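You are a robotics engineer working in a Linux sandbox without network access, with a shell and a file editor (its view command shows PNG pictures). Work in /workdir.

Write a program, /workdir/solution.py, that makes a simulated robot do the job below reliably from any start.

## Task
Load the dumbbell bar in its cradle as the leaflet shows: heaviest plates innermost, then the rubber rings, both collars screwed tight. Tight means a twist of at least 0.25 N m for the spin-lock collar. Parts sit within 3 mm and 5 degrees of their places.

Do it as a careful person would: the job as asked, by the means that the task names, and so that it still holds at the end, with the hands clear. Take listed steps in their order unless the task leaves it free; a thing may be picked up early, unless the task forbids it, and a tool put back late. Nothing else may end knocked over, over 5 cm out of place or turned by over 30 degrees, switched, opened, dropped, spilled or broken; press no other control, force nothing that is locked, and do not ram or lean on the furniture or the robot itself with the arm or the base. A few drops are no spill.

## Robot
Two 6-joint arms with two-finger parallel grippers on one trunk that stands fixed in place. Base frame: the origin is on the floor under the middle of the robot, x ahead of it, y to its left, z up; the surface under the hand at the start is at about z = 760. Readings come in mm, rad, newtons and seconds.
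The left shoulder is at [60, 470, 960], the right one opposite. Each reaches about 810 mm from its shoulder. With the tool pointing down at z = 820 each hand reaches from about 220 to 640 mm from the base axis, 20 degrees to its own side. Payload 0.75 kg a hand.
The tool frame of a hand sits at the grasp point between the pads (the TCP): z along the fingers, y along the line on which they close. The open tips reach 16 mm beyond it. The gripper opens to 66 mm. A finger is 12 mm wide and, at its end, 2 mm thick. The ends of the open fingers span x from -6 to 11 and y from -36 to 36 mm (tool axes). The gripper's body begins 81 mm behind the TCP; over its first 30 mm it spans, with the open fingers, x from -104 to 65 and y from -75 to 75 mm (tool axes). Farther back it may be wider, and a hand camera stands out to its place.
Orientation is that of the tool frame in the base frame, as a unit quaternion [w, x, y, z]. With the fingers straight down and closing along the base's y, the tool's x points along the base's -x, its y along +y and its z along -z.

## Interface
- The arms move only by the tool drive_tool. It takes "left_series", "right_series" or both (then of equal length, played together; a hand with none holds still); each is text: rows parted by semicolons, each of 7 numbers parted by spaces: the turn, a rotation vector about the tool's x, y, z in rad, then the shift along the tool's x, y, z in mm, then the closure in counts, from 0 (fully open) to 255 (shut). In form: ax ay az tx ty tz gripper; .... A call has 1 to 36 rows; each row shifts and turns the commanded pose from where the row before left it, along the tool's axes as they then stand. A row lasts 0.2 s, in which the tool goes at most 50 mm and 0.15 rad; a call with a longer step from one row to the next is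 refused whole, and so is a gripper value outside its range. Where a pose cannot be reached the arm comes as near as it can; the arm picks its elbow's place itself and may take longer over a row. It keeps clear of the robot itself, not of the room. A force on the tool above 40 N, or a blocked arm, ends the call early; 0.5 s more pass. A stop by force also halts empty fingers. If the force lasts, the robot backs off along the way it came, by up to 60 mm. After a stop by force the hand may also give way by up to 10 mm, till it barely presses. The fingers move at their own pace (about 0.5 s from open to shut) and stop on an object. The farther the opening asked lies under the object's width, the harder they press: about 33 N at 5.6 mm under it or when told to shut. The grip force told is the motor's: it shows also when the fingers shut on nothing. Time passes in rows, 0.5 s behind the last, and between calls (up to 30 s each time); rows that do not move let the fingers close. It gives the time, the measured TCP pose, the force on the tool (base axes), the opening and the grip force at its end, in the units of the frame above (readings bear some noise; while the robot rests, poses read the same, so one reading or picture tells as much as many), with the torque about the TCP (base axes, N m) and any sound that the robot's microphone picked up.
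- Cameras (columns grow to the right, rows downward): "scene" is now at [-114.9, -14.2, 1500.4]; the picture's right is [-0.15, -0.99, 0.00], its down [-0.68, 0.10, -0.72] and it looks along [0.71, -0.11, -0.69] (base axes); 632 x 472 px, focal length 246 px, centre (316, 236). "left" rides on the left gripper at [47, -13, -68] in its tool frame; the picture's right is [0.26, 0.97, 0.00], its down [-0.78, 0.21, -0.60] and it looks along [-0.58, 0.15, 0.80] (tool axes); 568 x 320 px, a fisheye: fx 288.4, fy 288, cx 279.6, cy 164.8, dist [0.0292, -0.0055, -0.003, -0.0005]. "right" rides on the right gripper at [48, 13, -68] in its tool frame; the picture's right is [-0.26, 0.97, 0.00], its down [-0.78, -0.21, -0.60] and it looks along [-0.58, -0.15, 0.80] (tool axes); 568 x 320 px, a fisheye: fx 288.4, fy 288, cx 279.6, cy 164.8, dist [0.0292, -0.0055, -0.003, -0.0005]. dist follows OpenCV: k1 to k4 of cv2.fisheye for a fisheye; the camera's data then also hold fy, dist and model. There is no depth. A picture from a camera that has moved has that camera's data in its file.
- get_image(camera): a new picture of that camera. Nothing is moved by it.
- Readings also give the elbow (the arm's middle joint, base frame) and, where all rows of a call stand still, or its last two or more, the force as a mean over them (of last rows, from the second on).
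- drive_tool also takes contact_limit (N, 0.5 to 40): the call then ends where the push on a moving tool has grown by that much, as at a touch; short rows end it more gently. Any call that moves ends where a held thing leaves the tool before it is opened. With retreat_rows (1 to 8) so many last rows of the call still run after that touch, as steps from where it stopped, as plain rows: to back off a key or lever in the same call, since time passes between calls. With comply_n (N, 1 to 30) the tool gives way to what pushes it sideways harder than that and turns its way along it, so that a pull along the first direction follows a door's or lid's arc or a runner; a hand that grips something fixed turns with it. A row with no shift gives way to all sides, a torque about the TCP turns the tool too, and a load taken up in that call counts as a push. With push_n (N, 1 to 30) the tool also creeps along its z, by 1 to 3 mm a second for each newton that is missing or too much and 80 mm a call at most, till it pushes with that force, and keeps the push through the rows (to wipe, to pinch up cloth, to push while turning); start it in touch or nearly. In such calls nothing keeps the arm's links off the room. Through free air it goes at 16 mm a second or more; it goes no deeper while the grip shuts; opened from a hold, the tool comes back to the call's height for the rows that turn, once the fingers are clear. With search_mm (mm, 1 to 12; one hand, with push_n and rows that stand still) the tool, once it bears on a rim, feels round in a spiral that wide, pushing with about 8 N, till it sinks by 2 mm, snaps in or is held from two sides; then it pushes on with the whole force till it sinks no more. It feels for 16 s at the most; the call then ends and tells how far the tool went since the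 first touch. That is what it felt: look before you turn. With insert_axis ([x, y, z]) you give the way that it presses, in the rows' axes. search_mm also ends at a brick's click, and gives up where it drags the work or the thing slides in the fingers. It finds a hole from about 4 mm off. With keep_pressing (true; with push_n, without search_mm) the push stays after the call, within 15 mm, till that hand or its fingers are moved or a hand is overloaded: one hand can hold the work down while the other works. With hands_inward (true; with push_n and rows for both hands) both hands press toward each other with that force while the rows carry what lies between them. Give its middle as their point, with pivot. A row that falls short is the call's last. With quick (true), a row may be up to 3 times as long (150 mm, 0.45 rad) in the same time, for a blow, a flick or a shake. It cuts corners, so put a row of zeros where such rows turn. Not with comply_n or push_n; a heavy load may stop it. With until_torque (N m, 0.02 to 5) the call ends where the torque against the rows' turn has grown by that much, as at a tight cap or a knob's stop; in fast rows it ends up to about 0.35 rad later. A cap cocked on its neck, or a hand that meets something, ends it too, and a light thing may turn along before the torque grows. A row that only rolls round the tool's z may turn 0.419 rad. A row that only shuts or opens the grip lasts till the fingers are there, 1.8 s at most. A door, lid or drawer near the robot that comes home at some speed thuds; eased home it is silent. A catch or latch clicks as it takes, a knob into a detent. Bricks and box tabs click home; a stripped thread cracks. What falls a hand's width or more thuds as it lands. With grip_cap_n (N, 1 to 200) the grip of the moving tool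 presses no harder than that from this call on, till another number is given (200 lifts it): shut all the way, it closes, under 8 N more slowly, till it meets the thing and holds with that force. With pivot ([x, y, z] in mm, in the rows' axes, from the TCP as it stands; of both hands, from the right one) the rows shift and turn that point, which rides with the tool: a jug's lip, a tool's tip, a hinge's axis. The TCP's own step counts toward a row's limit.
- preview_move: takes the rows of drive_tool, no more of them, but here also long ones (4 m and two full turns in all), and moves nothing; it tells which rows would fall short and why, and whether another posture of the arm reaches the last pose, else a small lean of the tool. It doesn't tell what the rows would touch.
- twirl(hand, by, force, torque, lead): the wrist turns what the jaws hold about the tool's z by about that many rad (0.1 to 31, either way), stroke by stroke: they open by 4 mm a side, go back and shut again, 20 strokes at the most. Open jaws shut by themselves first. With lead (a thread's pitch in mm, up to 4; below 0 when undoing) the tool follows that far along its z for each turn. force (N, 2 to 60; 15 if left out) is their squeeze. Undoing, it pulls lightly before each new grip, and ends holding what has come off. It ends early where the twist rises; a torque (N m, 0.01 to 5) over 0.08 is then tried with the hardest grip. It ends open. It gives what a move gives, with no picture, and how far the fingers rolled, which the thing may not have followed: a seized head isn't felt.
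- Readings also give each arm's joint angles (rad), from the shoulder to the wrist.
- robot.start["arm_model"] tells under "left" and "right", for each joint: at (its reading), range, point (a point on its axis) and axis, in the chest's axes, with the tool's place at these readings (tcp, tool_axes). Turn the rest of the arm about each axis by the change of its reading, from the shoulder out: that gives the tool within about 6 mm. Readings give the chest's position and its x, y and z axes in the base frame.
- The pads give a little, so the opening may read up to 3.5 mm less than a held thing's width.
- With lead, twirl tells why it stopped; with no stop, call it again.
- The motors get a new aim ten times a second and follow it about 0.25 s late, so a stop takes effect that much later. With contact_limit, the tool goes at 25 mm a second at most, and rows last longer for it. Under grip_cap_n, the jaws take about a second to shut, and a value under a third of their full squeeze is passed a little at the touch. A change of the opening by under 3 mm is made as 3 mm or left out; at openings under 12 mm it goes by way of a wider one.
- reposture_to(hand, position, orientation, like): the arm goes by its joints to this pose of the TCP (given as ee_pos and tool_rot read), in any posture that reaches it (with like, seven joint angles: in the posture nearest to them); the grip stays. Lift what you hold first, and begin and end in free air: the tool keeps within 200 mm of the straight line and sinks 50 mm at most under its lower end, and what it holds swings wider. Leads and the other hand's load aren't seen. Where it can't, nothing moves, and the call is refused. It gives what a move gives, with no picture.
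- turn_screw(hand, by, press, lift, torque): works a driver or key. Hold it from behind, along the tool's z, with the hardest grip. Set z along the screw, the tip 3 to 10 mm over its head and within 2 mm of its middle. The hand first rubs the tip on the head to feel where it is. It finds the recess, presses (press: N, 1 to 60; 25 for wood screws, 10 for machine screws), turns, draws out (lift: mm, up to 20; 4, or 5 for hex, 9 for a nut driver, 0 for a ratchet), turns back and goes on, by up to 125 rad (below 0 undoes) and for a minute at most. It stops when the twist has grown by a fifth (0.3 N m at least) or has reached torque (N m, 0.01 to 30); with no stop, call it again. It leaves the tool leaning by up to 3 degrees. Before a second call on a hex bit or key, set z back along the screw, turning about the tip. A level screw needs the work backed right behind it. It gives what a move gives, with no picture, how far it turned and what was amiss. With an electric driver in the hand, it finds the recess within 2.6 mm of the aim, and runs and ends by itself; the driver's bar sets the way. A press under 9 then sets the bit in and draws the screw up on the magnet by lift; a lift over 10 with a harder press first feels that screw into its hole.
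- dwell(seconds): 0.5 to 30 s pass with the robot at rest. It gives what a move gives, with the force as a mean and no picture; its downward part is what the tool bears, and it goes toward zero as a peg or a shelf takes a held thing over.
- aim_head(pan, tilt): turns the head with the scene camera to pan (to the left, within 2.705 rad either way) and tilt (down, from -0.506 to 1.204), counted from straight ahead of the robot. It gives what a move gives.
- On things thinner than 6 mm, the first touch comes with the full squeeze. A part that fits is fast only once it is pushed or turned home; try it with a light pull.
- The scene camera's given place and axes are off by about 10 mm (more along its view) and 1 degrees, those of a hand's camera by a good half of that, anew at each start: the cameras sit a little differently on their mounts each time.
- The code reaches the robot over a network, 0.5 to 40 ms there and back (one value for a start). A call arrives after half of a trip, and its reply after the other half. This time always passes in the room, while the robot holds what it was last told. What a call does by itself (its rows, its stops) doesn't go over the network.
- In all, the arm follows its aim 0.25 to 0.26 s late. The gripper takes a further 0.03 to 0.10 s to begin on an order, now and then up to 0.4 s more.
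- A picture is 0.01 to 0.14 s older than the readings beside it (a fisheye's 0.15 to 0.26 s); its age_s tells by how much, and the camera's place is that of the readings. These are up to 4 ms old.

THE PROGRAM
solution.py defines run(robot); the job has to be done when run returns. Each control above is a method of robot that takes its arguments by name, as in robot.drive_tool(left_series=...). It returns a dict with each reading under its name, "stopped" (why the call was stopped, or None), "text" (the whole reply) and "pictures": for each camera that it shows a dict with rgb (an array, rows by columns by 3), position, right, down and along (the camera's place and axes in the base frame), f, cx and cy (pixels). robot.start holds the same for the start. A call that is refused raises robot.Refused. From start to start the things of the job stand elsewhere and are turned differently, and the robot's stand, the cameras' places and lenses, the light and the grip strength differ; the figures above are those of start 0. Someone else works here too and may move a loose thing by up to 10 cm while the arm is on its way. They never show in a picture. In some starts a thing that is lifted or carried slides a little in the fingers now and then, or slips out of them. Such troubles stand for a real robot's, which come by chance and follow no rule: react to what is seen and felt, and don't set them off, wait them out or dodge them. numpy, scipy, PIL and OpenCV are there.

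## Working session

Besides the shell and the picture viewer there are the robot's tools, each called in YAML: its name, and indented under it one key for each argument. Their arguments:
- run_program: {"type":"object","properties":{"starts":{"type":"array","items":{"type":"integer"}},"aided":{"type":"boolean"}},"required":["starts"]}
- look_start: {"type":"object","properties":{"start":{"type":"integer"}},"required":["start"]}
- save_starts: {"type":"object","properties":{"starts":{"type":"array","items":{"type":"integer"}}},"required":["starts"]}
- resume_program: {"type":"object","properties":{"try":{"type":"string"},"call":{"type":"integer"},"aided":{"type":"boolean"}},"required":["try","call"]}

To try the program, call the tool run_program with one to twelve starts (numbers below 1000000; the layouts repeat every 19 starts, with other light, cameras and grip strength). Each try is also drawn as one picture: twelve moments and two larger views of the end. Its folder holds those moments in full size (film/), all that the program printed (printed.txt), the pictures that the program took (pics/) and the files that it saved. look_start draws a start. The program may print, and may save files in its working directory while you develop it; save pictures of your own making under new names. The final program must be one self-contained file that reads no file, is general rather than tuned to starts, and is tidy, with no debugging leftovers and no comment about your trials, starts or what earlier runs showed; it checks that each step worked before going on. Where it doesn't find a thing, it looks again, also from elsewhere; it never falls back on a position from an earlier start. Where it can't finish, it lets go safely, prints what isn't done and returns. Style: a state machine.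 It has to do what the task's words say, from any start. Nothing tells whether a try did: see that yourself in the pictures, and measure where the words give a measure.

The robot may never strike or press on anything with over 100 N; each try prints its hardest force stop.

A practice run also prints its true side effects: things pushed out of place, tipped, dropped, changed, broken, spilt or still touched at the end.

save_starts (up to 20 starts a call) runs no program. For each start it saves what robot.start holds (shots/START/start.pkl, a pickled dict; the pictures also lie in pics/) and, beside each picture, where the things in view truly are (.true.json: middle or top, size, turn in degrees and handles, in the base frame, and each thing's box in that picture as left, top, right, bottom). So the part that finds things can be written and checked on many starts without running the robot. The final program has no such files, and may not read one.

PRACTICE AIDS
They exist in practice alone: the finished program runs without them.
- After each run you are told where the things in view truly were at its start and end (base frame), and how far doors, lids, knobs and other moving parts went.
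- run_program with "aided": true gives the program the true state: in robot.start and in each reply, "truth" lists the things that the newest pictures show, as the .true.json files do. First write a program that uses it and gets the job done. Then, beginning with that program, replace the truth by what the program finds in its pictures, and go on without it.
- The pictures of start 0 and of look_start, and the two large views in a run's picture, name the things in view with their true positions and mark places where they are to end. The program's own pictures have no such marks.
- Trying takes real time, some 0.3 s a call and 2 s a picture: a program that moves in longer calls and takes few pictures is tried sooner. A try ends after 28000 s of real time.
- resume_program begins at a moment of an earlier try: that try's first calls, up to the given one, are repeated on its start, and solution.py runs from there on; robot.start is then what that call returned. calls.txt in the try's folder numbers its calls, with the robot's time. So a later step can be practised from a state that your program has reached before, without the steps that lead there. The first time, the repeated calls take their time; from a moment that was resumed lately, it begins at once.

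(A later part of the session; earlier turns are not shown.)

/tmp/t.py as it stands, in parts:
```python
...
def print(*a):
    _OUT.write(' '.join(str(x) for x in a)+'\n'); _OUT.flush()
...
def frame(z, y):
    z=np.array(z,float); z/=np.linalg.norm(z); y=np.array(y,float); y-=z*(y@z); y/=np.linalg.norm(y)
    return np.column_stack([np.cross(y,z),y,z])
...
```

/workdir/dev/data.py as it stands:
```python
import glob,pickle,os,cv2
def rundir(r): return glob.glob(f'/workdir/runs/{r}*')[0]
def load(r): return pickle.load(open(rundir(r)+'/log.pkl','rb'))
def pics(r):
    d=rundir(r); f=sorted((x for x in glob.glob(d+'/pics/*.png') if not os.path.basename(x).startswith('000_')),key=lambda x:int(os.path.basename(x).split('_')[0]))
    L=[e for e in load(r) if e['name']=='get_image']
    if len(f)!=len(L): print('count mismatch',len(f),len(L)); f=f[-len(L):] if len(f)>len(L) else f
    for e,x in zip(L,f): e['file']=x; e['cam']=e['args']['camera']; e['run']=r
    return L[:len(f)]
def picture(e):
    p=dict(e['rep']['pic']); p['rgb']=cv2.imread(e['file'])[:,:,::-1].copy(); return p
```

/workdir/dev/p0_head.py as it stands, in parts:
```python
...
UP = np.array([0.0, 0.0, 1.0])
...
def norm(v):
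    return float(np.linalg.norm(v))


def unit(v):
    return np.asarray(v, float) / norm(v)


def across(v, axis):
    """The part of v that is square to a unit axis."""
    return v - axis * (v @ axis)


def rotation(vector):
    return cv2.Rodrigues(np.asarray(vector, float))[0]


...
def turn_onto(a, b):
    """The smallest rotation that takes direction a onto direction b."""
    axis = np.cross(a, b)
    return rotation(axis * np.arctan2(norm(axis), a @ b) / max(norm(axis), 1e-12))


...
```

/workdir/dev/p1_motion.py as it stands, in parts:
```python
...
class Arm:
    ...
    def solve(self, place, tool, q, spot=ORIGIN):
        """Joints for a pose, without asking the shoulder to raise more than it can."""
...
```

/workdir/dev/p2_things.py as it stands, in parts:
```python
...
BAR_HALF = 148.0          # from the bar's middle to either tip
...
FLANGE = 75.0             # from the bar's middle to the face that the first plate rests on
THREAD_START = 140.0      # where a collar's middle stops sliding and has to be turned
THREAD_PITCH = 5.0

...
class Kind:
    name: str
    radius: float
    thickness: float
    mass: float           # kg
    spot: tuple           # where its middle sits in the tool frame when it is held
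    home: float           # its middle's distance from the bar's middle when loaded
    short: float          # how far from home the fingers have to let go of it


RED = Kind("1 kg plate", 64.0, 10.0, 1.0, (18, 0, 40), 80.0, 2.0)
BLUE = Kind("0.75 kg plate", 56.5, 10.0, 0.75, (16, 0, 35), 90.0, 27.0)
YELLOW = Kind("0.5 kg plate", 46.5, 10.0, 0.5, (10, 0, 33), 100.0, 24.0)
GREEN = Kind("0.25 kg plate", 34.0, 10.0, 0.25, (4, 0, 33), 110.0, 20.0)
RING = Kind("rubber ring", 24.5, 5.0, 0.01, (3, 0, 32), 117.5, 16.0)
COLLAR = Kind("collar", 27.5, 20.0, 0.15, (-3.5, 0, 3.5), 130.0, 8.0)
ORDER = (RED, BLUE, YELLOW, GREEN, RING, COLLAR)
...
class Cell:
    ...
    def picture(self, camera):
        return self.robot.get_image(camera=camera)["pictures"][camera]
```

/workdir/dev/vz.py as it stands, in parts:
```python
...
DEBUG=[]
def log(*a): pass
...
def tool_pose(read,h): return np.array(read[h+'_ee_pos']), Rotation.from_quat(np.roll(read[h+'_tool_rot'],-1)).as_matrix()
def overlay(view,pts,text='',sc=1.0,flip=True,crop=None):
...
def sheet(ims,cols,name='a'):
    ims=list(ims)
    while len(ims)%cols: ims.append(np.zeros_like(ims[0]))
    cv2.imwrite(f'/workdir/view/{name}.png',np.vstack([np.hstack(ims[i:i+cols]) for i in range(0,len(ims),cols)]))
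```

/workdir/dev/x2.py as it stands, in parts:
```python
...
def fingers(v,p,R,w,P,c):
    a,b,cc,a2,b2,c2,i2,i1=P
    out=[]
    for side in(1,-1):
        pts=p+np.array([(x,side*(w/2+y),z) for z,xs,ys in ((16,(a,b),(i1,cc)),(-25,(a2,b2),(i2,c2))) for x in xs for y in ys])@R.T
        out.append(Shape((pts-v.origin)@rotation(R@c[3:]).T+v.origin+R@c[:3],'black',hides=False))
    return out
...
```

View /workdir/view/a.png

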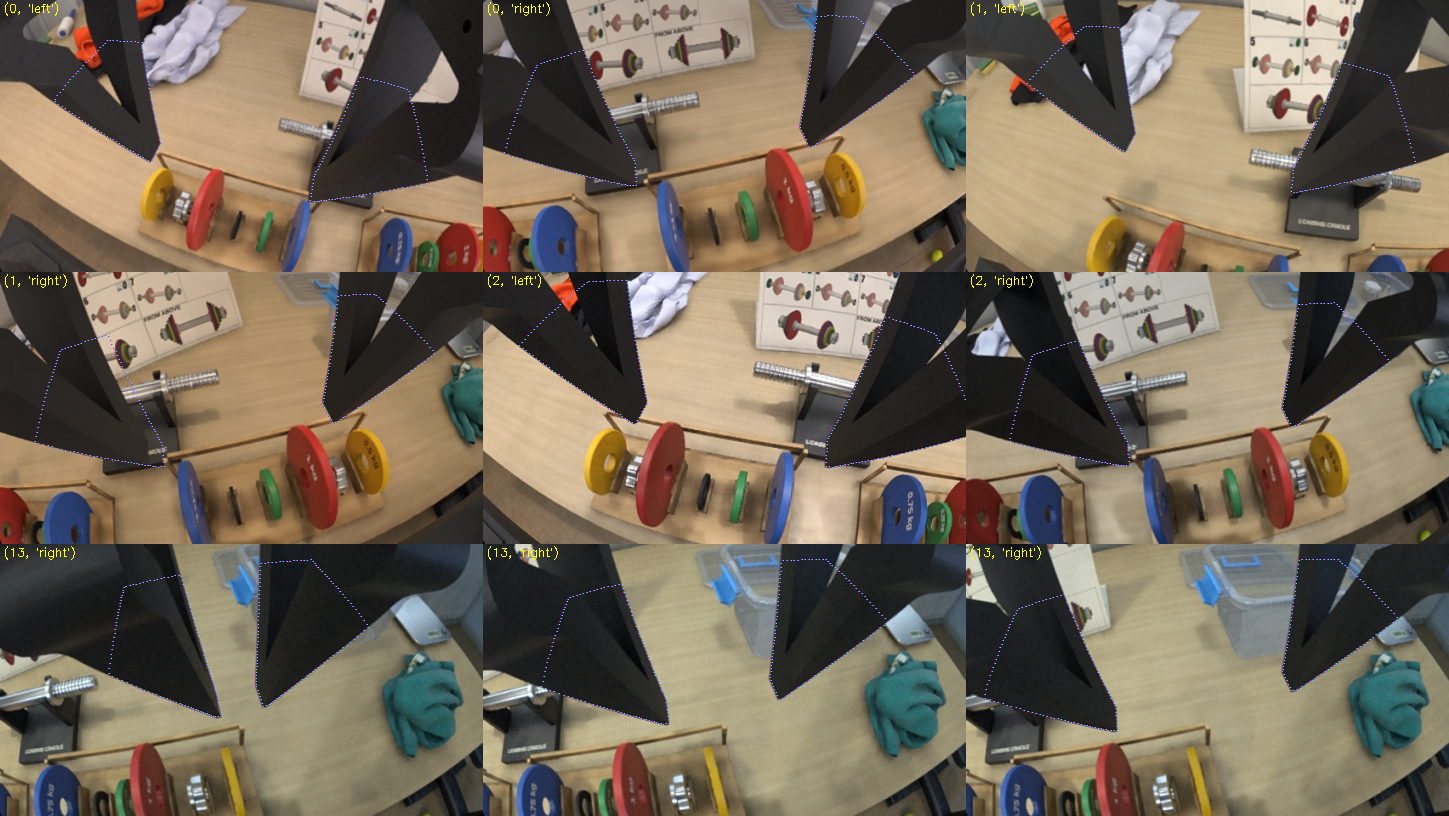

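```bash
cd /workdir/dev
cat > x1.py <<'E'
from data import *
import numpy as np
ims=[]
for r,tag,cam,box in [('014_start11','aimed 1 kg plate','right',(20,120)),('014_start0','aimed 0.75 kg plate','left',(228,120)),('014_start2','aimed collar','right',(110,30)),('014_start2','lifted collar','left',(130,25))]:
    e=[e for e in pics(r) if e['tag']==tag and e['cam']==cam][0]
    im=cv2.imread(e['file'])[::-1,::-1]
    im=im[box[1]:box[1]+200,box[0]:box[0]+340]
    ims.append(cv2.resize(im,None,fx=2,fy=2,interpolation=cv2.INTER_CUBIC))
cv2.imwrite('/workdir/view/a.png',np.vstack([np.hstack(ims[:2]),np.hstack(ims[2:])]))
E
python3 x1.py
```

```text
(no output)
```

View /workdir/view/a.png

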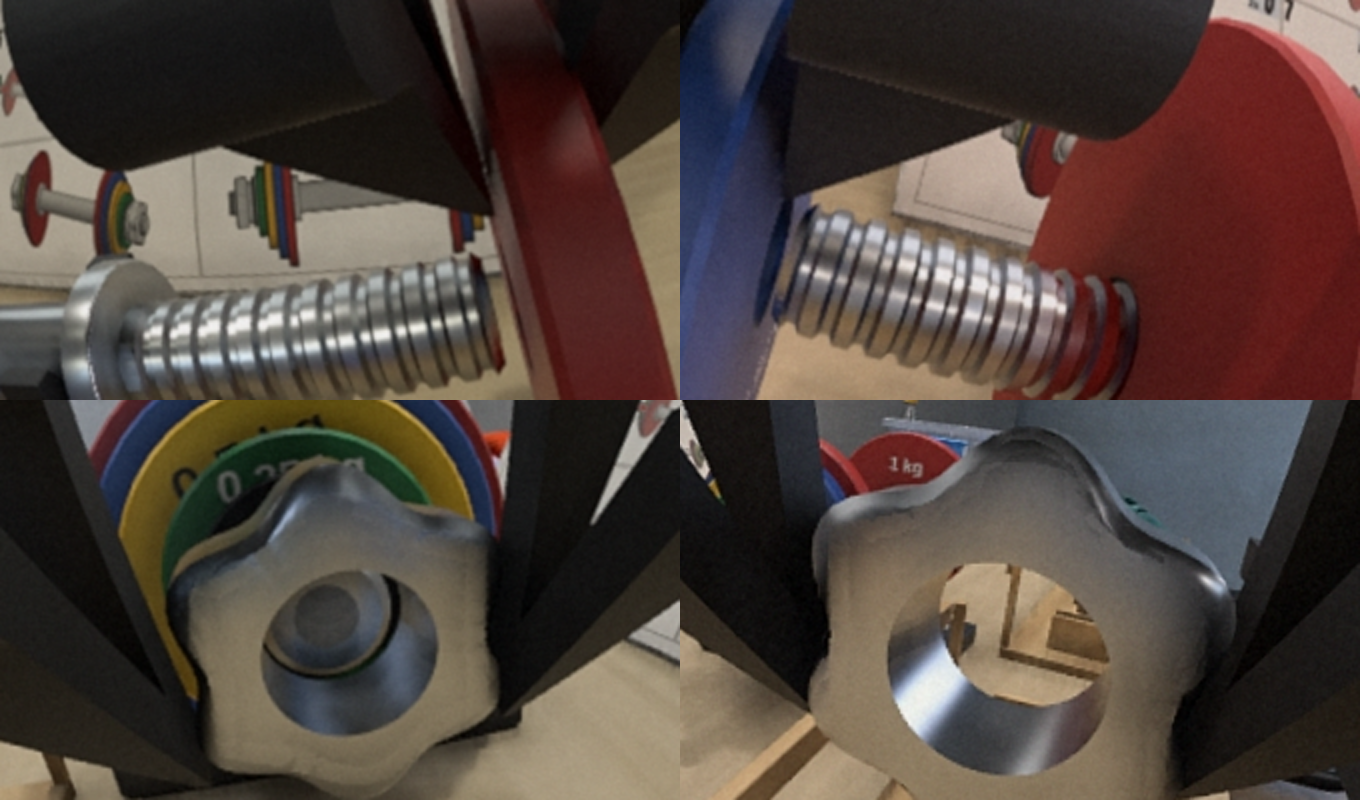

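```bash
cd /workdir/dev; cat > p3a_fit.py <<'E'

# ---------------------------------------------------------------- fitting outlines to pictures

HUES = {"red": (357, 10, 0.45), "blue": (222, 18, 0.4), "yellow": (46, 7, 0.7), "green": (140, 22, 0.35)}
SAMPLE = 0.5              # pixels between the samples along an outline's normal


def ramp(values, low, high):
    return np.clip((values - low) / (high - low), 0, 1)


class View:
    """A picture with its camera."""

    def __init__(self, picture):
        self.rgb = np.asarray(picture["rgb"], np.float32)
        self.origin = np.array(picture["position"], float)
        self.axes = Rotation.from_matrix([picture[key] for key in ("right", "down", "along")]).as_matrix()
        self.focal = np.array([picture["f"], picture.get("fy", picture["f"])])
        self.centre = np.array([picture["cx"], picture["cy"]]) - 0.5
        self.lens = np.array(picture["dist"], float) if picture.get("model") == "fisheye" else None
        self.fingers = []
        hue, saturation, value = cv2.split(cv2.cvtColor(cv2.GaussianBlur(self.rgb, (0, 0), 0.7), cv2.COLOR_RGB2HSV))
        value /= np.percentile(value, 85)
        self.likeness = {"black": ramp(-value, -0.5, -0.25) * ramp(-saturation * value, -0.14, -0.07)}
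        for colour, (middle, width, least) in HUES.items():
            self.likeness[colour] = (ramp(-np.abs((hue - middle + 180) % 360 - 180), -1.6 * width, -width)
                                     * ramp(saturation, least - 0.15, least) * ramp(saturation * value, 0.03, 0.08))

    def project(self, points):
        local = (points - self.origin) @ self.axes.T
        if self.lens is None:
            return self.centre + self.focal * local[..., :2] / np.maximum(local[..., 2:], 1.0)
        radius = np.linalg.norm(local[..., :2], axis=-1, keepdims=True) + 1e-9
        angle = np.arctan2(radius, local[..., 2:])
        bent = angle * np.polyval([*self.lens[::-1], 1.0], np.minimum(angle, 1.4) ** 2)
        return self.centre + self.focal * local[..., :2] * bent / radius

    def shows(self, pixels, margin=3):
        return ((pixels >= margin) & (pixels < np.array(self.rgb.shape[1::-1]) - 1 - margin)).all(axis=-1)

    @staticmethod
    def sample(image, pixels):
        return cv2.remap(image, pixels.astype(np.float32), None, cv2.INTER_LINEAR, borderMode=cv2.BORDER_REPLICATE)


@dataclass
class Solid:
    """A convex solid, given by its corners. It hides what is listed after it, but for a window."""
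    corners: np.ndarray
    look: str = None          # a colour, "metal" or "thread"; None if its outline is not to be fitted
    window: np.ndarray = None

    def outline(self, view):
        """Its outline as blends of neighbouring corners, evenly spaced in the picture."""
        rays = self.corners - view.origin
        rays /= np.linalg.norm(rays, axis=1, keepdims=True)
        flat = rays @ turn_onto(UP, unit(rays.mean(axis=0)))
        flat = (flat[:, :2] / np.maximum(flat[:, 2:], 0.05)).astype(np.float32)
        hull = cv2.convexHull(flat, returnPoints=False)[:, 0]
        after = np.roll(hull, -1)
        ends = np.r_[0, np.cumsum(np.linalg.norm(rays[hull] - rays[after], axis=1))] * view.focal[0]
        marks = np.linspace(0, ends[-1], max(int(ends[-1] / 4), 32), endpoint=False)
        index = np.searchsorted(ends, marks, side="right") - 1
        return hull[index], after[index], ((marks - ends[index]) / np.diff(ends)[index])[:, None]

    def points(self, outline):
        first, second, share = outline
        return self.corners[first] * (1 - share) + self.corners[second] * share

    def cover(self, view, pixels):
        mask = np.zeros(view.rgb.shape[:2], np.uint8)
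        cv2.fillPoly(mask, [np.clip(pixels, -2000, 2000).round().astype(np.int32)], 255)
        if self.window is not None:
            cv2.fillPoly(mask, [view.project(self.window).round().astype(np.int32)], 0)
        return cv2.dilate(mask, np.ones((5, 5), np.uint8))


@dataclass
class Curve:
    """A line on a surface: a "metal" edge or a dark "groove"."""
    corners: np.ndarray
    look: str = "metal"

    def outline(self, view):
        return slice(None)

    def points(self, outline):
        return self.corners

    def cover(self, view, pixels):
        return np.uint8(0)


def evidence_along(view, look, pixels, normals, offsets):
    """For each outline pixel and each offset along its outward normal: how well the picture fits there, 0 to 1."""
    spots = pixels[:, None] + normals[:, None] * offsets[:, None]
    tangents = normals[:, None, ::-1] * [1, -1]
    sides = np.linspace(-8, 8, 11) if look == "thread" else (-1.5, 0, 1.5)
    strips = np.log(np.array([view.sample(view.rgb, spots + tangents * side) for side in sides]) + 25)
    levels = strips.mean(axis=0)
    if look == "groove":
        slope = np.maximum(gaussian_filter1d(levels.mean(axis=2), 1.6 / SAMPLE, axis=1, order=2), 0) * 20
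    else:
        slope = np.linalg.norm(gaussian_filter1d(levels, 0.8 / SAMPLE, axis=1, order=1), axis=2) / SAMPLE
    crest = slope * np.exp(-30 * (1 - slope / (maximum_filter1d(slope, 5, axis=1) + 1e-6)))
    evidence = crest / (crest + 0.08) * ramp(slope, 0.01, 0.03) * view.shows(spots)
    if look == "thread":
        inside = ramp(np.abs(np.diff(strips.mean(axis=3), axis=0)).mean(axis=0), 0.02, 0.06)
    elif look in view.likeness:
        inside = view.sample(view.likeness[look], spots)
    else:
        return evidence
    drop = correlate1d(inside, np.r_[np.ones(6), np.zeros(7), -np.ones(6)] / 6, axis=1, mode="nearest")
    return evidence * ramp(drop, 0.1, 0.6)


def trace(view, build, values, spread, reach):
    """For each visible outline pixel: how far it moves per unit of each spread, its evidence, and its look."""
    nudged = [build(values + 0.01 * row) for row in np.diag(spread)]
    offsets = np.arange(-reach, reach + SAMPLE / 2, SAMPLE)
    hidden = np.zeros(view.rgb.shape[:2], np.uint8)
    slopes, evidence, looks = [np.zeros((0, len(values)))], [np.zeros((0, len(offsets)))], []
    for number, shape in enumerate(build(values)):
        outline = shape.outline(view)
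        pixels = view.project(shape.points(outline))
        seen = view.shows(pixels) & (view.sample(hidden, pixels[None])[0] == 0)
        if shape.look and seen.any():
            normals = np.gradient(pixels, axis=0)[:, ::-1] * [1, -1]
            normals /= np.linalg.norm(normals, axis=1, keepdims=True) + 1e-9
            normals *= np.sign(((pixels - pixels.mean(axis=0)) * normals).sum())
            moved = np.array([view.project(other[number].points(outline)) - pixels for other in nudged])
            slopes.append((moved * normals).sum(axis=2).T[seen] * 100)
            evidence.append(evidence_along(view, shape.look, pixels[seen], normals[seen], offsets))
            looks += [shape.look] * seen.sum()
            if DEBUG is not None: DEBUG.append(pixels[seen])
        hidden |= shape.cover(view, pixels)
    return np.vstack(slopes), np.vstack(evidence), np.array(looks)


@dataclass
class Fit:
    values: np.ndarray
    doubt: np.ndarray         # standard deviation of each value
    hits: np.ndarray          # per visible outline pixel: whether the picture bears it out
    looks: np.ndarray

    def support(self, *looks):
        """The share of the visible outline (of these looks) that the picture bears out."""
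        hits = self.hits[np.isin(self.looks, looks)] if looks else self.hits
        return hits.sum() / (len(hits) + 3)


def fit_outlines(view, build, spread):
    """The values, each within about its spread of zero, at which the shapes build(values) best fit the picture."""
    spread = np.asarray(spread, float)
    state, identity = np.zeros(len(spread)), np.eye(len(spread))
    guesses = np.random.default_rng(0).standard_normal((4000, len(spread)))
    for reach, blurs in ((48, (6, 4, 3, 2, 1.4)), (14, (3, 2, 1.4, 1)), (6, (1.4, 1, 0.8, 0.8))):
        if DEBUG is not None: DEBUG.clear()
        slopes, evidence, looks = trace(view, build, state * spread, spread, reach)
        if len(looks) < 12:
            return Fit(state * spread, spread, np.zeros(len(looks), bool), looks)
        rows, offsets = np.arange(len(looks)), np.arange(evidence.shape[1]) * SAMPLE - reach

        def look_up(table, steps):
            return table[rows, np.clip(np.rint((steps @ slopes.T + reach) / SAMPLE), 0, len(offsets) - 1).astype(int)]

        def merit(table, steps):
            return 0.25 * np.log1p(look_up(table, steps) / 0.03).sum(axis=1) - 0.5 * ((state + steps) ** 2).sum(axis=1)

        room = np.linalg.inv(identity + slopes.T @ slopes / len(looks) / (reach / 3) ** 2)
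        steps = np.vstack([0 * state, guesses @ np.linalg.cholesky(room).T])
        for blur, keep in zip(blurs, (60, 40, 20, 10, 5)):
            mass, moment = (gaussian_filter1d(table, blur / SAMPLE, axis=1, mode="constant") * blur
                            for table in (evidence, evidence * offsets))
            steps = steps[np.argsort(-merit(mass, steps))[:keep]]
            for _ in range(3):
                near = look_up(mass, steps)
                weights = near / (near + 0.03) * 0.25 / blur ** 2
                stiffness = (weights[:, None, :] * slopes.T) @ slopes + identity
                pull = (weights * look_up(moment, steps) / (near + 1e-6)) @ slopes - state
                steps = np.linalg.solve(stiffness, pull[..., None])[..., 0]
        best = np.argmax(merit(mass, steps))
        state, hits = state + steps[best], look_up(mass, steps)[best] > 0.06
    return Fit(state * spread, np.sqrt(np.diag(np.linalg.inv(stiffness[best]))) * spread, hits, looks)
E
python3 - <<'E'
import re
s=open('/workdir/dev/p2_things.py').read()
s=s.replace('''    name: str
    radius''','''    name: str
    look: str
    radius''')
for n,c in (('1 kg plate','red'),('0.75 kg plate','blue'),('0.5 kg plate','yellow'),('0.25 kg plate','green'),('rubber ring','black'),('collar','metal')):
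    s=s.replace(f'Kind("{n}", ',f'Kind("{n}", "{c}", ')
s=s.replace('THREAD_PITCH = 5.0','THREAD_PITCH = 2.0')
open('/workdir/dev/p2_things.py','w').write(s)
E
cat > p3b_eyes.py <<'E'

# ---------------------------------------------------------------- how the things look

G = dict(ch=1.0, rib=6.35, gr=11.5, tr=12.0, bore=13.0, face=11.0, spot=6.5, fl=6.0, hr=14.0, lobe=2.3, sr=25.2, sz=4.0, dr=0.0, dt=0.0, end=0.0, tch=1.5, hand=1.0)
ROUND = np.linspace(0, 2 * np.pi, 48, endpoint=False)


def square_axes(axis):
    """A level direction and an upward one, both square to the axis."""
    level = unit(np.cross(axis, UP))
    return level, np.cross(level, axis)


def circle(centre, axis, radius, angles=ROUND):
    level, upward = square_axes(axis)
    return centre + (radius * np.cos(angles))[:, None] * level + (radius * np.sin(angles))[:, None] * upward


def drum(centre, axis, radius, thickness, bevel):
    half = thickness / 2
    profile = ((-half, radius - bevel), (bevel - half, radius), (half - bevel, radius), (half, radius - bevel))
    return np.vstack([circle(centre + axis * along, axis, size) for along, size in profile])


def displaced(centre, axis, values):
    """A centre and an axis after a shift (first three values) and a tilt (next two)."""
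    level, upward = square_axes(axis)
    return centre + values[:3], unit(axis + values[3] * level + values[4] * upward)


def finger_corners(width, side):
    """The tapering end of a finger, in the tool frame."""
    sections = ((16, (-1.8, 7.8), (0, 2)), (-25, (-17, 15.6), (4.3, 21.4)))
    return np.array([(x, side * (width / 2 + y), z) for z, xs, ys in sections for x in xs for y in ys])


def finger_root(width, side):
    sections = ((-14, (-13, 14), (2.5, 17)), (-30, (-20, 19), (3, 36)), (-60, (-25, 22), (3, 48)))
    return np.array([(x, side * (width / 2 + y), z) for z, xs, ys in sections for x in xs for y in ys])


def part_shapes(view, kind, centre, axis, roll=0.0):
    """The shapes of a part; its axis points away from the bar's middle."""
    if kind is not COLLAR:
        return [Solid(drum(centre, axis, kind.radius + G['dr'], kind.thickness + G['dt'], G['ch']), kind.look)]
    angles = np.linspace(0, 2 * np.pi, 72, endpoint=False)
    lobes = G['sr'] - G['lobe'] * np.cos(6 * (angles - roll))
    near, far = (circle(centre + axis * along, axis, G['bore']) for along in (10, -10))
    star = np.vstack([circle(centre + axis * along, axis, lobes, angles) for along in (0, 8)])
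    return [Curve(near), Curve(circle(centre + axis * G['sz'], axis, lobes, angles)), Solid(star, window=near),
            Curve(far), Solid(star, window=far)]


def bar_shapes(view, tip, axis, loaded, phase):
    """The shapes of one end of the bar with its load (kind -> distance), nearest first."""
    def at(distance):
        return tip + axis * (distance - BAR_HALF)

    def rod(inner, outer, radius, look, bevel=0.1):
        return (inner + outer) / 2, [Solid(drum(at((inner + outer) / 2), axis, radius, outer - inner, bevel), look)]

    level, upward = square_axes(axis)
    toward = view.origin - tip
    facing = np.arctan2(toward @ upward, toward @ level)
    sag = UP * -1.0
    free = max([FLANGE] + [distance + kind.thickness / 2 for kind, distance in loaded.items()])
    pieces = [rod(FLANGE - G['fl'], FLANGE, 21.5, "metal", 1.0), rod(-FLANGE + G['fl'], FLANGE - G['fl'], G['hr'], None)]
    pieces += [(distance, part_shapes(view, kind, at(distance) + sag, axis)) for kind, distance in loaded.items()]
    middle, thread = rod(free, BAR_HALF + G['end'], G['tr'], "thread", G['tch'])
    sweep = np.linspace(-0.8, 0.8, 7)
    grooves = [Curve(circle(at(distance + phase), axis, G['gr'], facing + sweep) + np.outer(sweep * G['hand'] * G['rib'] / 2 / np.pi, axis), "groove")
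               for distance in BAR_HALF - 6 - G['rib'] * np.arange(int((BAR_HALF - 6 - free) / G['rib']))]
    pieces.append((middle, grooves + thread))
    here = BAR_HALF + toward @ axis
    return [shape for _, shapes in sorted(pieces, key=lambda piece: abs(piece[0] - here)) for shape in shapes]
E
cat >> vz.py <<'E'
_P,CAL=pickle.load(open('/workdir/dev/fing.pkl','rb'))
KIND={k.name:k for k in ORDER}
def startno(r): return int(rundir(r).split('start')[1])
def hview(e):
    v=View(picture(e)); h=e['cam']; p,R=tool_pose(e['rep']['read'],h); w=e['rep']['read'][h+'_grip_width']; c=CAL[(startno(e['run']),h)]
    Rot=rotation(R@c[3:]); v.axes=v.axes@Rot; v.origin=v.origin-Rot.T@R@c[:3]; v.p,v.R,v.w=p,R,w
    v.fingers=[Solid(p+f(w,s)@R.T) for s in (1,-1) for f in (finger_corners,finger_root)]
    return v
def tkind(e):
    for k in ORDER:
        if e['tag'].endswith(' '+k.name): return k
def truth_part(e,k,p):
    name={RING:'rubber ring',COLLAR:'spin-lock collar'}.get(k,'change plate')
    c=[t for t in e['rep']['truth'] if t['name']==name and abs(t['size'][0]-2*k.radius)<2]
    return np.array(min(c,key=lambda t:norm(t['centre']-p))['centre']) if c else None
def truth_bar(e):
    b=[t for t in e['rep']['truth'] if t['name']=='dumbbell bar']
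    if not b: return None
    b=b[0]; a=np.radians(b['yaw']); u=np.array([np.cos(a),np.sin(a),0]); u*=np.sign(u[1])*(1 if e['cam']=='left' else -1)
    B=np.array(b['centre']); loaded={}
    for k in ORDER:
        c=truth_part(e,k,B+u*110)
        if c is not None and norm(across(c-B,u))<4 and 0<(c-B)@u<150: loaded[k]=(c-B)@u
    return B+u*BAR_HALF,u,loaded
RUNS=['012','014_start0','014_start2','014_start11','014_start13']
def select(rx,runs=RUNS):
    import re
    return [e for r in runs for e in pics(r) if e['cam']!='scene' and re.search(rx,e['cam']+' '+e['tag'])]
E
cat > x3.py <<'E'
from vz import *
import time
ims=[]
for e in select('(find|above|around) .*(plate|ring)',['014_start2','014_start11','014_start13']):
    v=hview(e); k=tkind(e); c=truth_part(e,k,v.p); ax=np.array([0,1.,0])*(1 if e['cam']=='left' else -1)
    t=time.time()
    f=fit_outlines(v,lambda x:v.fingers+part_shapes(v,k,*displaced(c,ax,x)),[8,8,8,.06,.06])
    print(e['run'][4:],e['cam'][0],f"{e['tag']:22s}",f.values*[1,1,1,57,57],f.doubt*[1,1,1,57,57],f'{f.support():.2f}',len(f.hits))
    if e['run']=='014_start2' and e['cam']=='right': ims.append(overlay(v,DEBUG+[v.project(s.points(s.outline(v))) for s in v.fingers[1::2]],e['tag'],sc=0.8))
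print(time.time()-t)
sheet(ims[:3]+ims[6:9]+ims[12:15],3)
E
python3 x3.py
```

```text
start2 l find 1 kg plate        [ 5.7 -0.9  2.8 -2.1  0.5] [0.7 0.5 0.9 0.3 0.4] 0.64 96
start2 l above 1 kg plate       [ 0.5  1.3  2.5 -1.6  3.2] [6.1 0.8 3.6 0.5 0.4] 0.90 57
start2 l around 1 kg plate      [ 3.1 -0.2  1.1 -1.   2.1] [2.9 0.6 0.4 0.5 0.2] 0.66 125
start2 r find 1 kg plate        [  6.5 -12.3  -2.7   2.1   2.3] [1.1 1.  1.4 0.5 0.7] 0.53 84
start2 r above 1 kg plate       [ 2.1 -5.3  4.8  3.1  2.4] [6.4 0.8 3.6 0.5 0.4] 0.92 60
start2 r around 1 kg plate      [ 8.7 -4.7  1.7  2.9  1.7] [4.3 0.8 0.6 0.6 0.2] 0.58 110
start2 l find 0.75 kg plate     [ 5.4 -2.1  0.4 -1.6  0.6] [1.1 0.6 1.  0.3 0.5] 0.65 90
start2 l above 0.75 kg plate    [ 1.6 -1.5  1.9 -1.6  1. ] [6.1 1.  3.8 0.6 0.9] 0.70 54
start2 l around 0.75 kg plate   [ 1.1 -1.9  1.  -1.2  1.3] [2.3 0.5 0.4 0.5 0.2] 0.75 121
start2 r find 0.75 kg plate     [  3.9 -11.1  -0.    2.8   2. ] [1.  0.5 1.2 0.3 0.4] 0.71 81
start2 r above 0.75 kg plate    [ 3.3 -3.7  3.9  3.1  0.4] [6.3 1.  3.8 0.6 0.7] 0.73 57
start2 r around 0.75 kg plate   [ 7.2 -3.4  0.3  2.8  0.6] [4.1 0.7 0.7 0.6 0.2] 0.70 113
start2 l find 0.5 kg plate      [ 7.5  1.6 -0.9 -1.2  2. ] [1.2 0.5 1.3 0.4 0.4] 0.73 74
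start2 l above 0.5 kg plate     [ 2.3  1.6 -0.7 -1.5  1.2] [4.7 0.8 4.9 0.5 0.4] 0.96 69
start2 l around 0.5 kg plate    [ 3.3  4.5 -1.1 -2.7  5.2] [2.9 0.6 1.7 0.4 0.2] 0.79 113
start2 r find 0.5 kg plate      [  4.  -11.5  -2.7   2.2   2.8] [1.3 0.5 1.5 0.4 0.4] 0.85 70
start2 r above 0.5 kg plate     [ 2.3 -5.8 -0.2  2.9  2. ] [5.1 1.1 4.9 0.6 0.4] 0.80 63
start2 r around 0.5 kg plate    [ 2.4 -4.1 -1.3  3.   1.6] [2.7 0.5 1.5 0.5 0.2] 0.74 103
start2 l find 0.25 kg plate     [10.1  1.3 -3.4 -3.4  3.8] [4.2 1.6 3.4 1.1 0.7] 0.62 57
start2 l above 0.25 kg plate    [ 2.  -2.9 -0.3 -0.6  0.5] [1.3 0.8 0.7 0.7 1.2] 0.93 64
start2 l around 0.25 kg plate   [ 9.1  0.7 -2.4 -2.5  3.3] [0.7 0.1 0.3 0.2 0.2] 0.78 102
start2 r find 0.25 kg plate     [ 3.5 -9.3 -1.2  3.   2.6] [5.1 1.9 4.3 1.2 0.8] 0.54 54
start2 r above 0.25 kg plate    [ 6.6 -4.4  2.3  3.8  2.2] [5.3 0.7 2.9 0.7 0.4] 0.95 61
start2 r around 0.25 kg plate   [ 7.1 -3.2  1.3  3.4  0.3] [5.4 0.9 1.5 0.8 0.7] 0.50 93
start2 l find rubber ring       [ 6.  -1.6  0.4 -1.1  2.2] [2.3 0.9 2.3 0.8 0.8] 0.91 42
start2 l above rubber ring      [-2.1 -2.7  2.1 -1.9  0.6] [4.7 0.6 2.7 0.6 0.5] 0.95 56
start2 l around rubber ring     [-4.2 -3.6  1.7 -2.   0.6] [0.6 0.1 0.4 0.2 0.3] 0.94 82
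start2 r find rubber ring       [ 3.  -7.1  1.1  2.6  3.3] [2.5 1.  2.5 0.8 0.8] 0.91 40
start2 r above rubber ring      [ 2.2 -2.5  3.2  3.2  0.1] [5.1 0.6 3.1 0.6 0.5] 0.81 56
start2 r around rubber ring     [ 3.9 -1.9  1.7  3.3  0.3] [1.  0.2 0.7 0.3 0.4] 0.93 66
start11 l find 1 kg plate        [ 3.7  4.4  3.4 -1.6  1. ] [0.8 0.4 1.  0.3 0.4] 0.66 91
start11 l above 1 kg plate       [ 2.6  1.3  2.8 -1.1  1.9] [5.6 1.  4.5 0.6 0.4] 0.68 77
start11 l around 1 kg plate      [ 3.   0.   1.2 -1.2  1.7] [2.5 0.5 0.8 0.5 0.2] 0.65 136
start11 r find 1 kg plate        [ 4.4 -2.7 -9.4  5.3 -0.6] [3.3 1.5 2.7 0.6 1.2] 0.70 85
start11 r above 1 kg plate       [ 7.1  6.8  3.5  0.2 -0. ] [2.1 2.  1.2 0.4 1.8] 0.95 53
start11 r around 1 kg plate      [ 2.   6.9  3.5  0.2 -0.6] [0.6 1.  0.2 0.5 0.8] 0.97 108
start11 l find 0.75 kg plate     [ 5.9  1.2  1.2 -1.1  1.8] [1.  0.4 1.1 0.3 0.3] 0.77 83
start11 l above 0.75 kg plate    [ 1.3 -8.2  3.1 -0.3 -0.9] [6.1 0.6 3.3 0.6 0.4] 0.92 63
start11 l around 0.75 kg plate   [-1.3 -7.8  1.1 -0.2 -1.1] [2.5 0.4 0.2 0.4 0.2] 0.77 129
start13 l find 1 kg plate        [-6.6  6.7 -7.5 -0.1  0.2] [1.  1.1 1.3 0.6 0.8] 0.51 88
start13 l above 1 kg plate       [-6.3 12.5 -3.9 -0.8 -1.3] [6.  3.2 4.7 1.  2.6] 0.52 47
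0.03032088279724121
```

View /workdir/view/a.png

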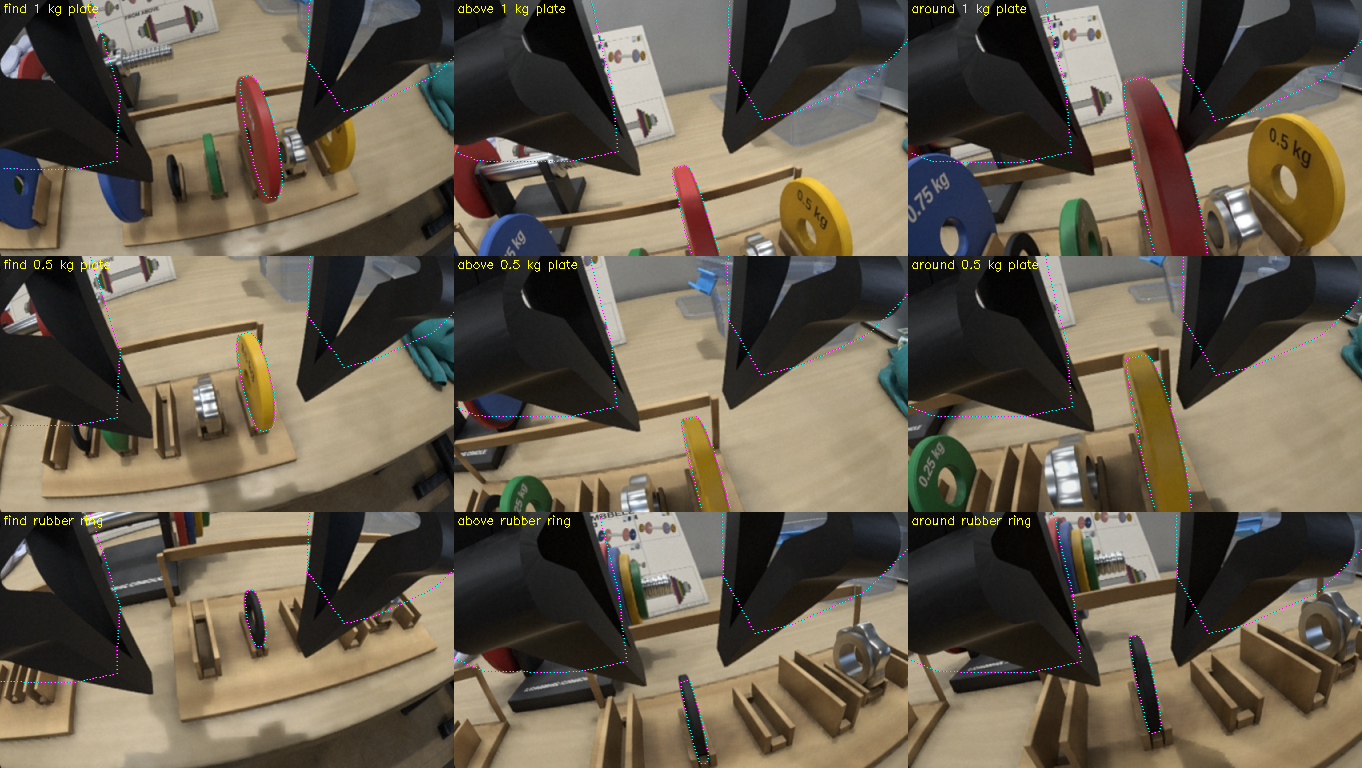

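```bash
cd /workdir/dev; cat > x3.py <<'E'
from vz import *
ims=[]; rows=[]
for e in select('(find|around) .*(plate|ring)',['014_start2','014_start11','012']):
    v=hview(e); k=tkind(e); c=truth_part(e,k,v.p); ax=np.array([0,1.,0])*(1 if e['cam']=='left' else -1)
    def b(x):
        G['dt']=x[5]; G['ch']=1.2+x[6]; return v.fingers+part_shapes(v,k,*displaced(c,ax,x))
    f=fit_outlines(v,b,[8,8,8,.06,.06,.7,.5])
    rows.append((k.name,e['tag'][:4],f.values[5:],f.doubt[5:],f.support()))
    if e['run']=='014_start2' and e['cam']=='right' and k in(RED,GREEN):
        P=np.vstack(DEBUG); im=overlay(v,[P[f.hits]],e['tag'],sc=2,flip=False)
        for p in P[~f.hits]: cv2.circle(im,tuple(((p+.5)*2-.5).round().astype(int)),1,(255,255,255),-1)
        cx=int(P[:,0].mean()*2); ims.append(im[::-1,::-1][:,1136-cx-150:1136-cx+150][130:])
for k in ORDER[:5]:
    for t in('find','arou'):
        r=[x for x in rows if x[0]==k.name and x[1]==t]; print(k.name,t,' '.join(f"{x[2][0]:.1f}/{x[2][1]:.1f}({x[4]:.2f})" for x in r))
sheet(ims,4)
E
python3 x3.py
```

```text
1 kg plate find -0.0/0.0(0.64) -0.1/0.1(0.51) -0.1/0.1(0.67) -0.6/0.0(0.71) 0.2/-0.0(0.69) -0.1/0.1(0.55)
1 kg plate arou 0.3/0.0(0.66) 0.3/0.0(0.57) 0.1/0.1(0.65) -0.6/0.1(0.94) -0.1/0.0(0.80) 0.0/0.2(0.98)
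0.75 kg plate find -0.1/0.1(0.66) -0.0/0.0(0.74) -0.1/0.1(0.77) -0.1/0.1(0.74) -0.0/0.0(0.61)
0.75 kg plate arou -0.2/0.1(0.94) -0.1/0.1(0.68) 0.0/0.1(0.78) 0.0/-0.0(0.82) 0.2/0.2(0.93)
0.5 kg plate find -0.4/0.3(0.74) -0.1/0.1(0.88) 0.1/-0.1(0.72) -0.1/0.1(0.76)
0.5 kg plate arou 0.2/0.5(0.83) -0.4/0.2(0.75) -0.1/-0.0(0.79) -0.1/0.0(0.65)
0.25 kg plate find -0.3/0.1(0.60) -0.2/0.1(0.54)
0.25 kg plate arou -0.2/0.3(0.80) -0.3/0.1(0.48)
rubber ring find -0.2/0.0(0.89) -0.2/0.0(0.90)
rubber ring arou 0.1/-0.2(0.93) 0.0/-0.2(0.93)
```

View /workdir/view/a.png

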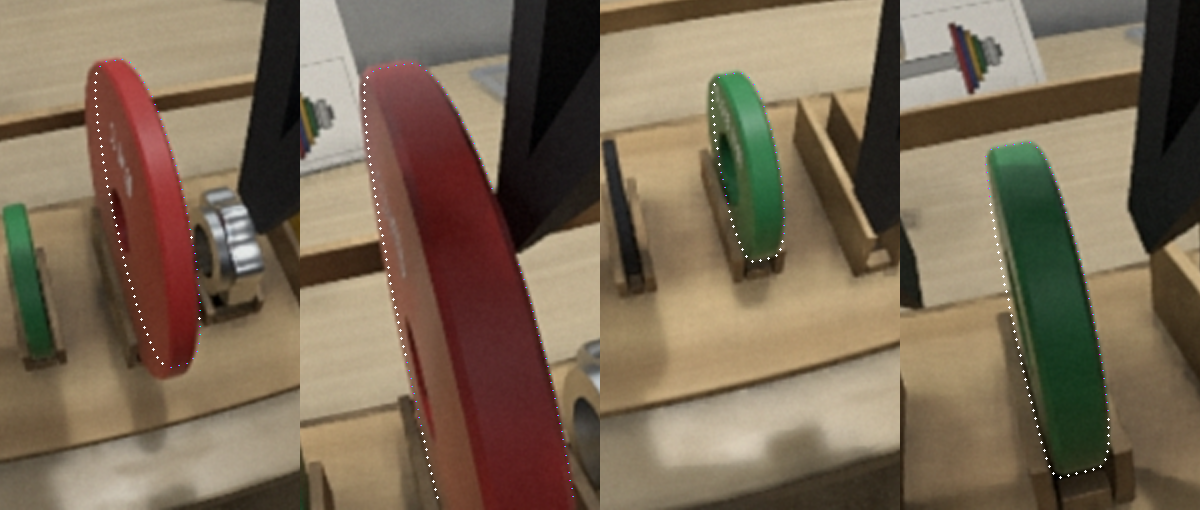

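```bash
cd /workdir/dev; python3 - <<'E'
s=open('p3a_fit.py').read()
s=s.replace("return evidence * ramp(drop, 0.1, 0.6)","return evidence * (0.2 + 0.8 * ramp(drop, 0.05, 0.5)) * ramp(drop, -0.4, -0.1)")
open('p3a_fit.py','w').write(s)
s=open('p3b_eyes.py').read()
s=s.replace('''    if kind is not COLLAR:
        return [Solid(drum(centre, axis, kind.radius + G['dr'], kind.thickness + G['dt'], G['ch']), kind.look)]
''','''    if kind is not COLLAR:
        toward = view.origin - centre
        level, upward = square_axes(axis)
        face = centre + axis * np.sign(toward @ axis) * (kind.thickness + G['dt']) / 2
        nearest = np.arctan2(toward @ upward, toward @ level)
        arc = np.linspace(-1, 1, 30) * np.arccos(min(kind.radius / norm(across(toward, axis)), 1))
        return [Curve(circle(face, axis, G['hole'], ROUND[::2])),
                Curve(circle(face, axis, kind.radius - G['ch'], nearest + arc)),
                Solid(drum(centre, axis, kind.radius + G['dr'], kind.thickness + G['dt'], G['ch']), kind.look)]
''').replace("G = dict(ch=1.0,","G = dict(hole=13.5, ch=1.2,")
open('p3b_eyes.py','w').write(s)
E
cat > x3.py <<'E'
from vz import *
ims=[]; rows=[]
for e in select('(find|around) .*(plate|ring)',['014_start2','014_start11','012']):
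    v=hview(e); k=tkind(e); c=truth_part(e,k,v.p); ax=np.array([0,1.,0])*(1 if e['cam']=='left' else -1)
    def b(x):
        G['dt']=x[5]; G['ch']=1.2+x[6]; G['hole']=13.5+x[7]; return v.fingers+part_shapes(v,k,*displaced(c,ax,x))
    f=fit_outlines(v,b,[8,8,8,.06,.06,.3,.5,.5])
    rows.append((k.name,e['tag'][:4],f.values[5:],f.doubt[5:],f.support(k.look)))
    if e['run']=='014_start2' and e['cam']=='right' and k in(RED,GREEN):
        P=np.vstack(DEBUG); im=overlay(v,[P[f.hits]],e['tag'],sc=2,flip=False)
        for p in P[~f.hits]: cv2.circle(im,tuple(((p+.5)*2-.5).round().astype(int)),1,(255,255,255),-1)
        cx=int(P[:,0].mean()*2); ims.append(im[::-1,::-1][:,1136-cx-150:1136-cx+150][130:])
for k in ORDER[:5]:
    for t in('find','arou'):
        r=[x for x in rows if x[0]==k.name and x[1]==t]; print(k.name,t,' '.join(f"{x[2][0]:.1f}/{x[2][1]:.1f}/{x[2][2]:.1f}({x[4]:.2f})" for x in r))
sheet(ims,4)
E
python3 x3.py
```

```text
1 kg plate find -0.2/-0.2/0.0(0.70) -0.4/-0.2/-0.2(0.55) -0.2/-0.1/-0.0(0.69) -0.2/-0.0/-0.1(0.51) -0.2/-0.2/-0.1(0.74) -0.2/-0.1/-0.2(0.66)
1 kg plate arou -0.1/0.2/0.0(0.77) -0.0/0.2/-0.0(0.82) -0.0/0.0/-0.2(0.58) -0.1/0.1/-0.0(0.95) -0.1/0.1/0.1(0.82) -0.1/0.1/0.0(0.97)
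0.75 kg plate find 0.0/-0.1/-0.1(0.67) -0.2/-0.2/-0.2(0.76) -0.0/-0.2/-0.1(0.76) 0.0/-0.2/-0.1(0.77) -0.1/-0.2/-0.1(0.66)
0.75 kg plate arou -0.1/0.2/0.0(0.83) 0.1/0.2/0.1(0.78) -0.1/-0.1/0.0(0.85) -0.1/0.0/0.1(0.84) -0.0/0.1/-0.1(0.92)
0.5 kg plate find -0.1/-0.1/0.0(0.77) 0.0/-0.0/-0.1(0.84) -0.1/-0.3/-0.0(0.72) -0.1/0.0/0.1(0.72)
0.5 kg plate arou -0.3/0.1/0.2(0.71) -0.3/0.2/0.1(0.74) -0.1/0.1/0.1(0.82) -0.0/-0.0/0.0(0.96)
0.25 kg plate find -0.1/-0.1/-0.1(0.52) 0.1/0.2/-0.0(0.58)
0.25 kg plate arou -0.0/0.4/-0.0(0.83) 0.4/0.2/0.0(0.52)
rubber ring find -0.2/-0.3/-0.1(0.84) -0.2/-0.1/-0.2(0.88)
rubber ring arou 0.4/-0.0/0.1(0.95) 0.5/0.0/-0.0(0.89)
```

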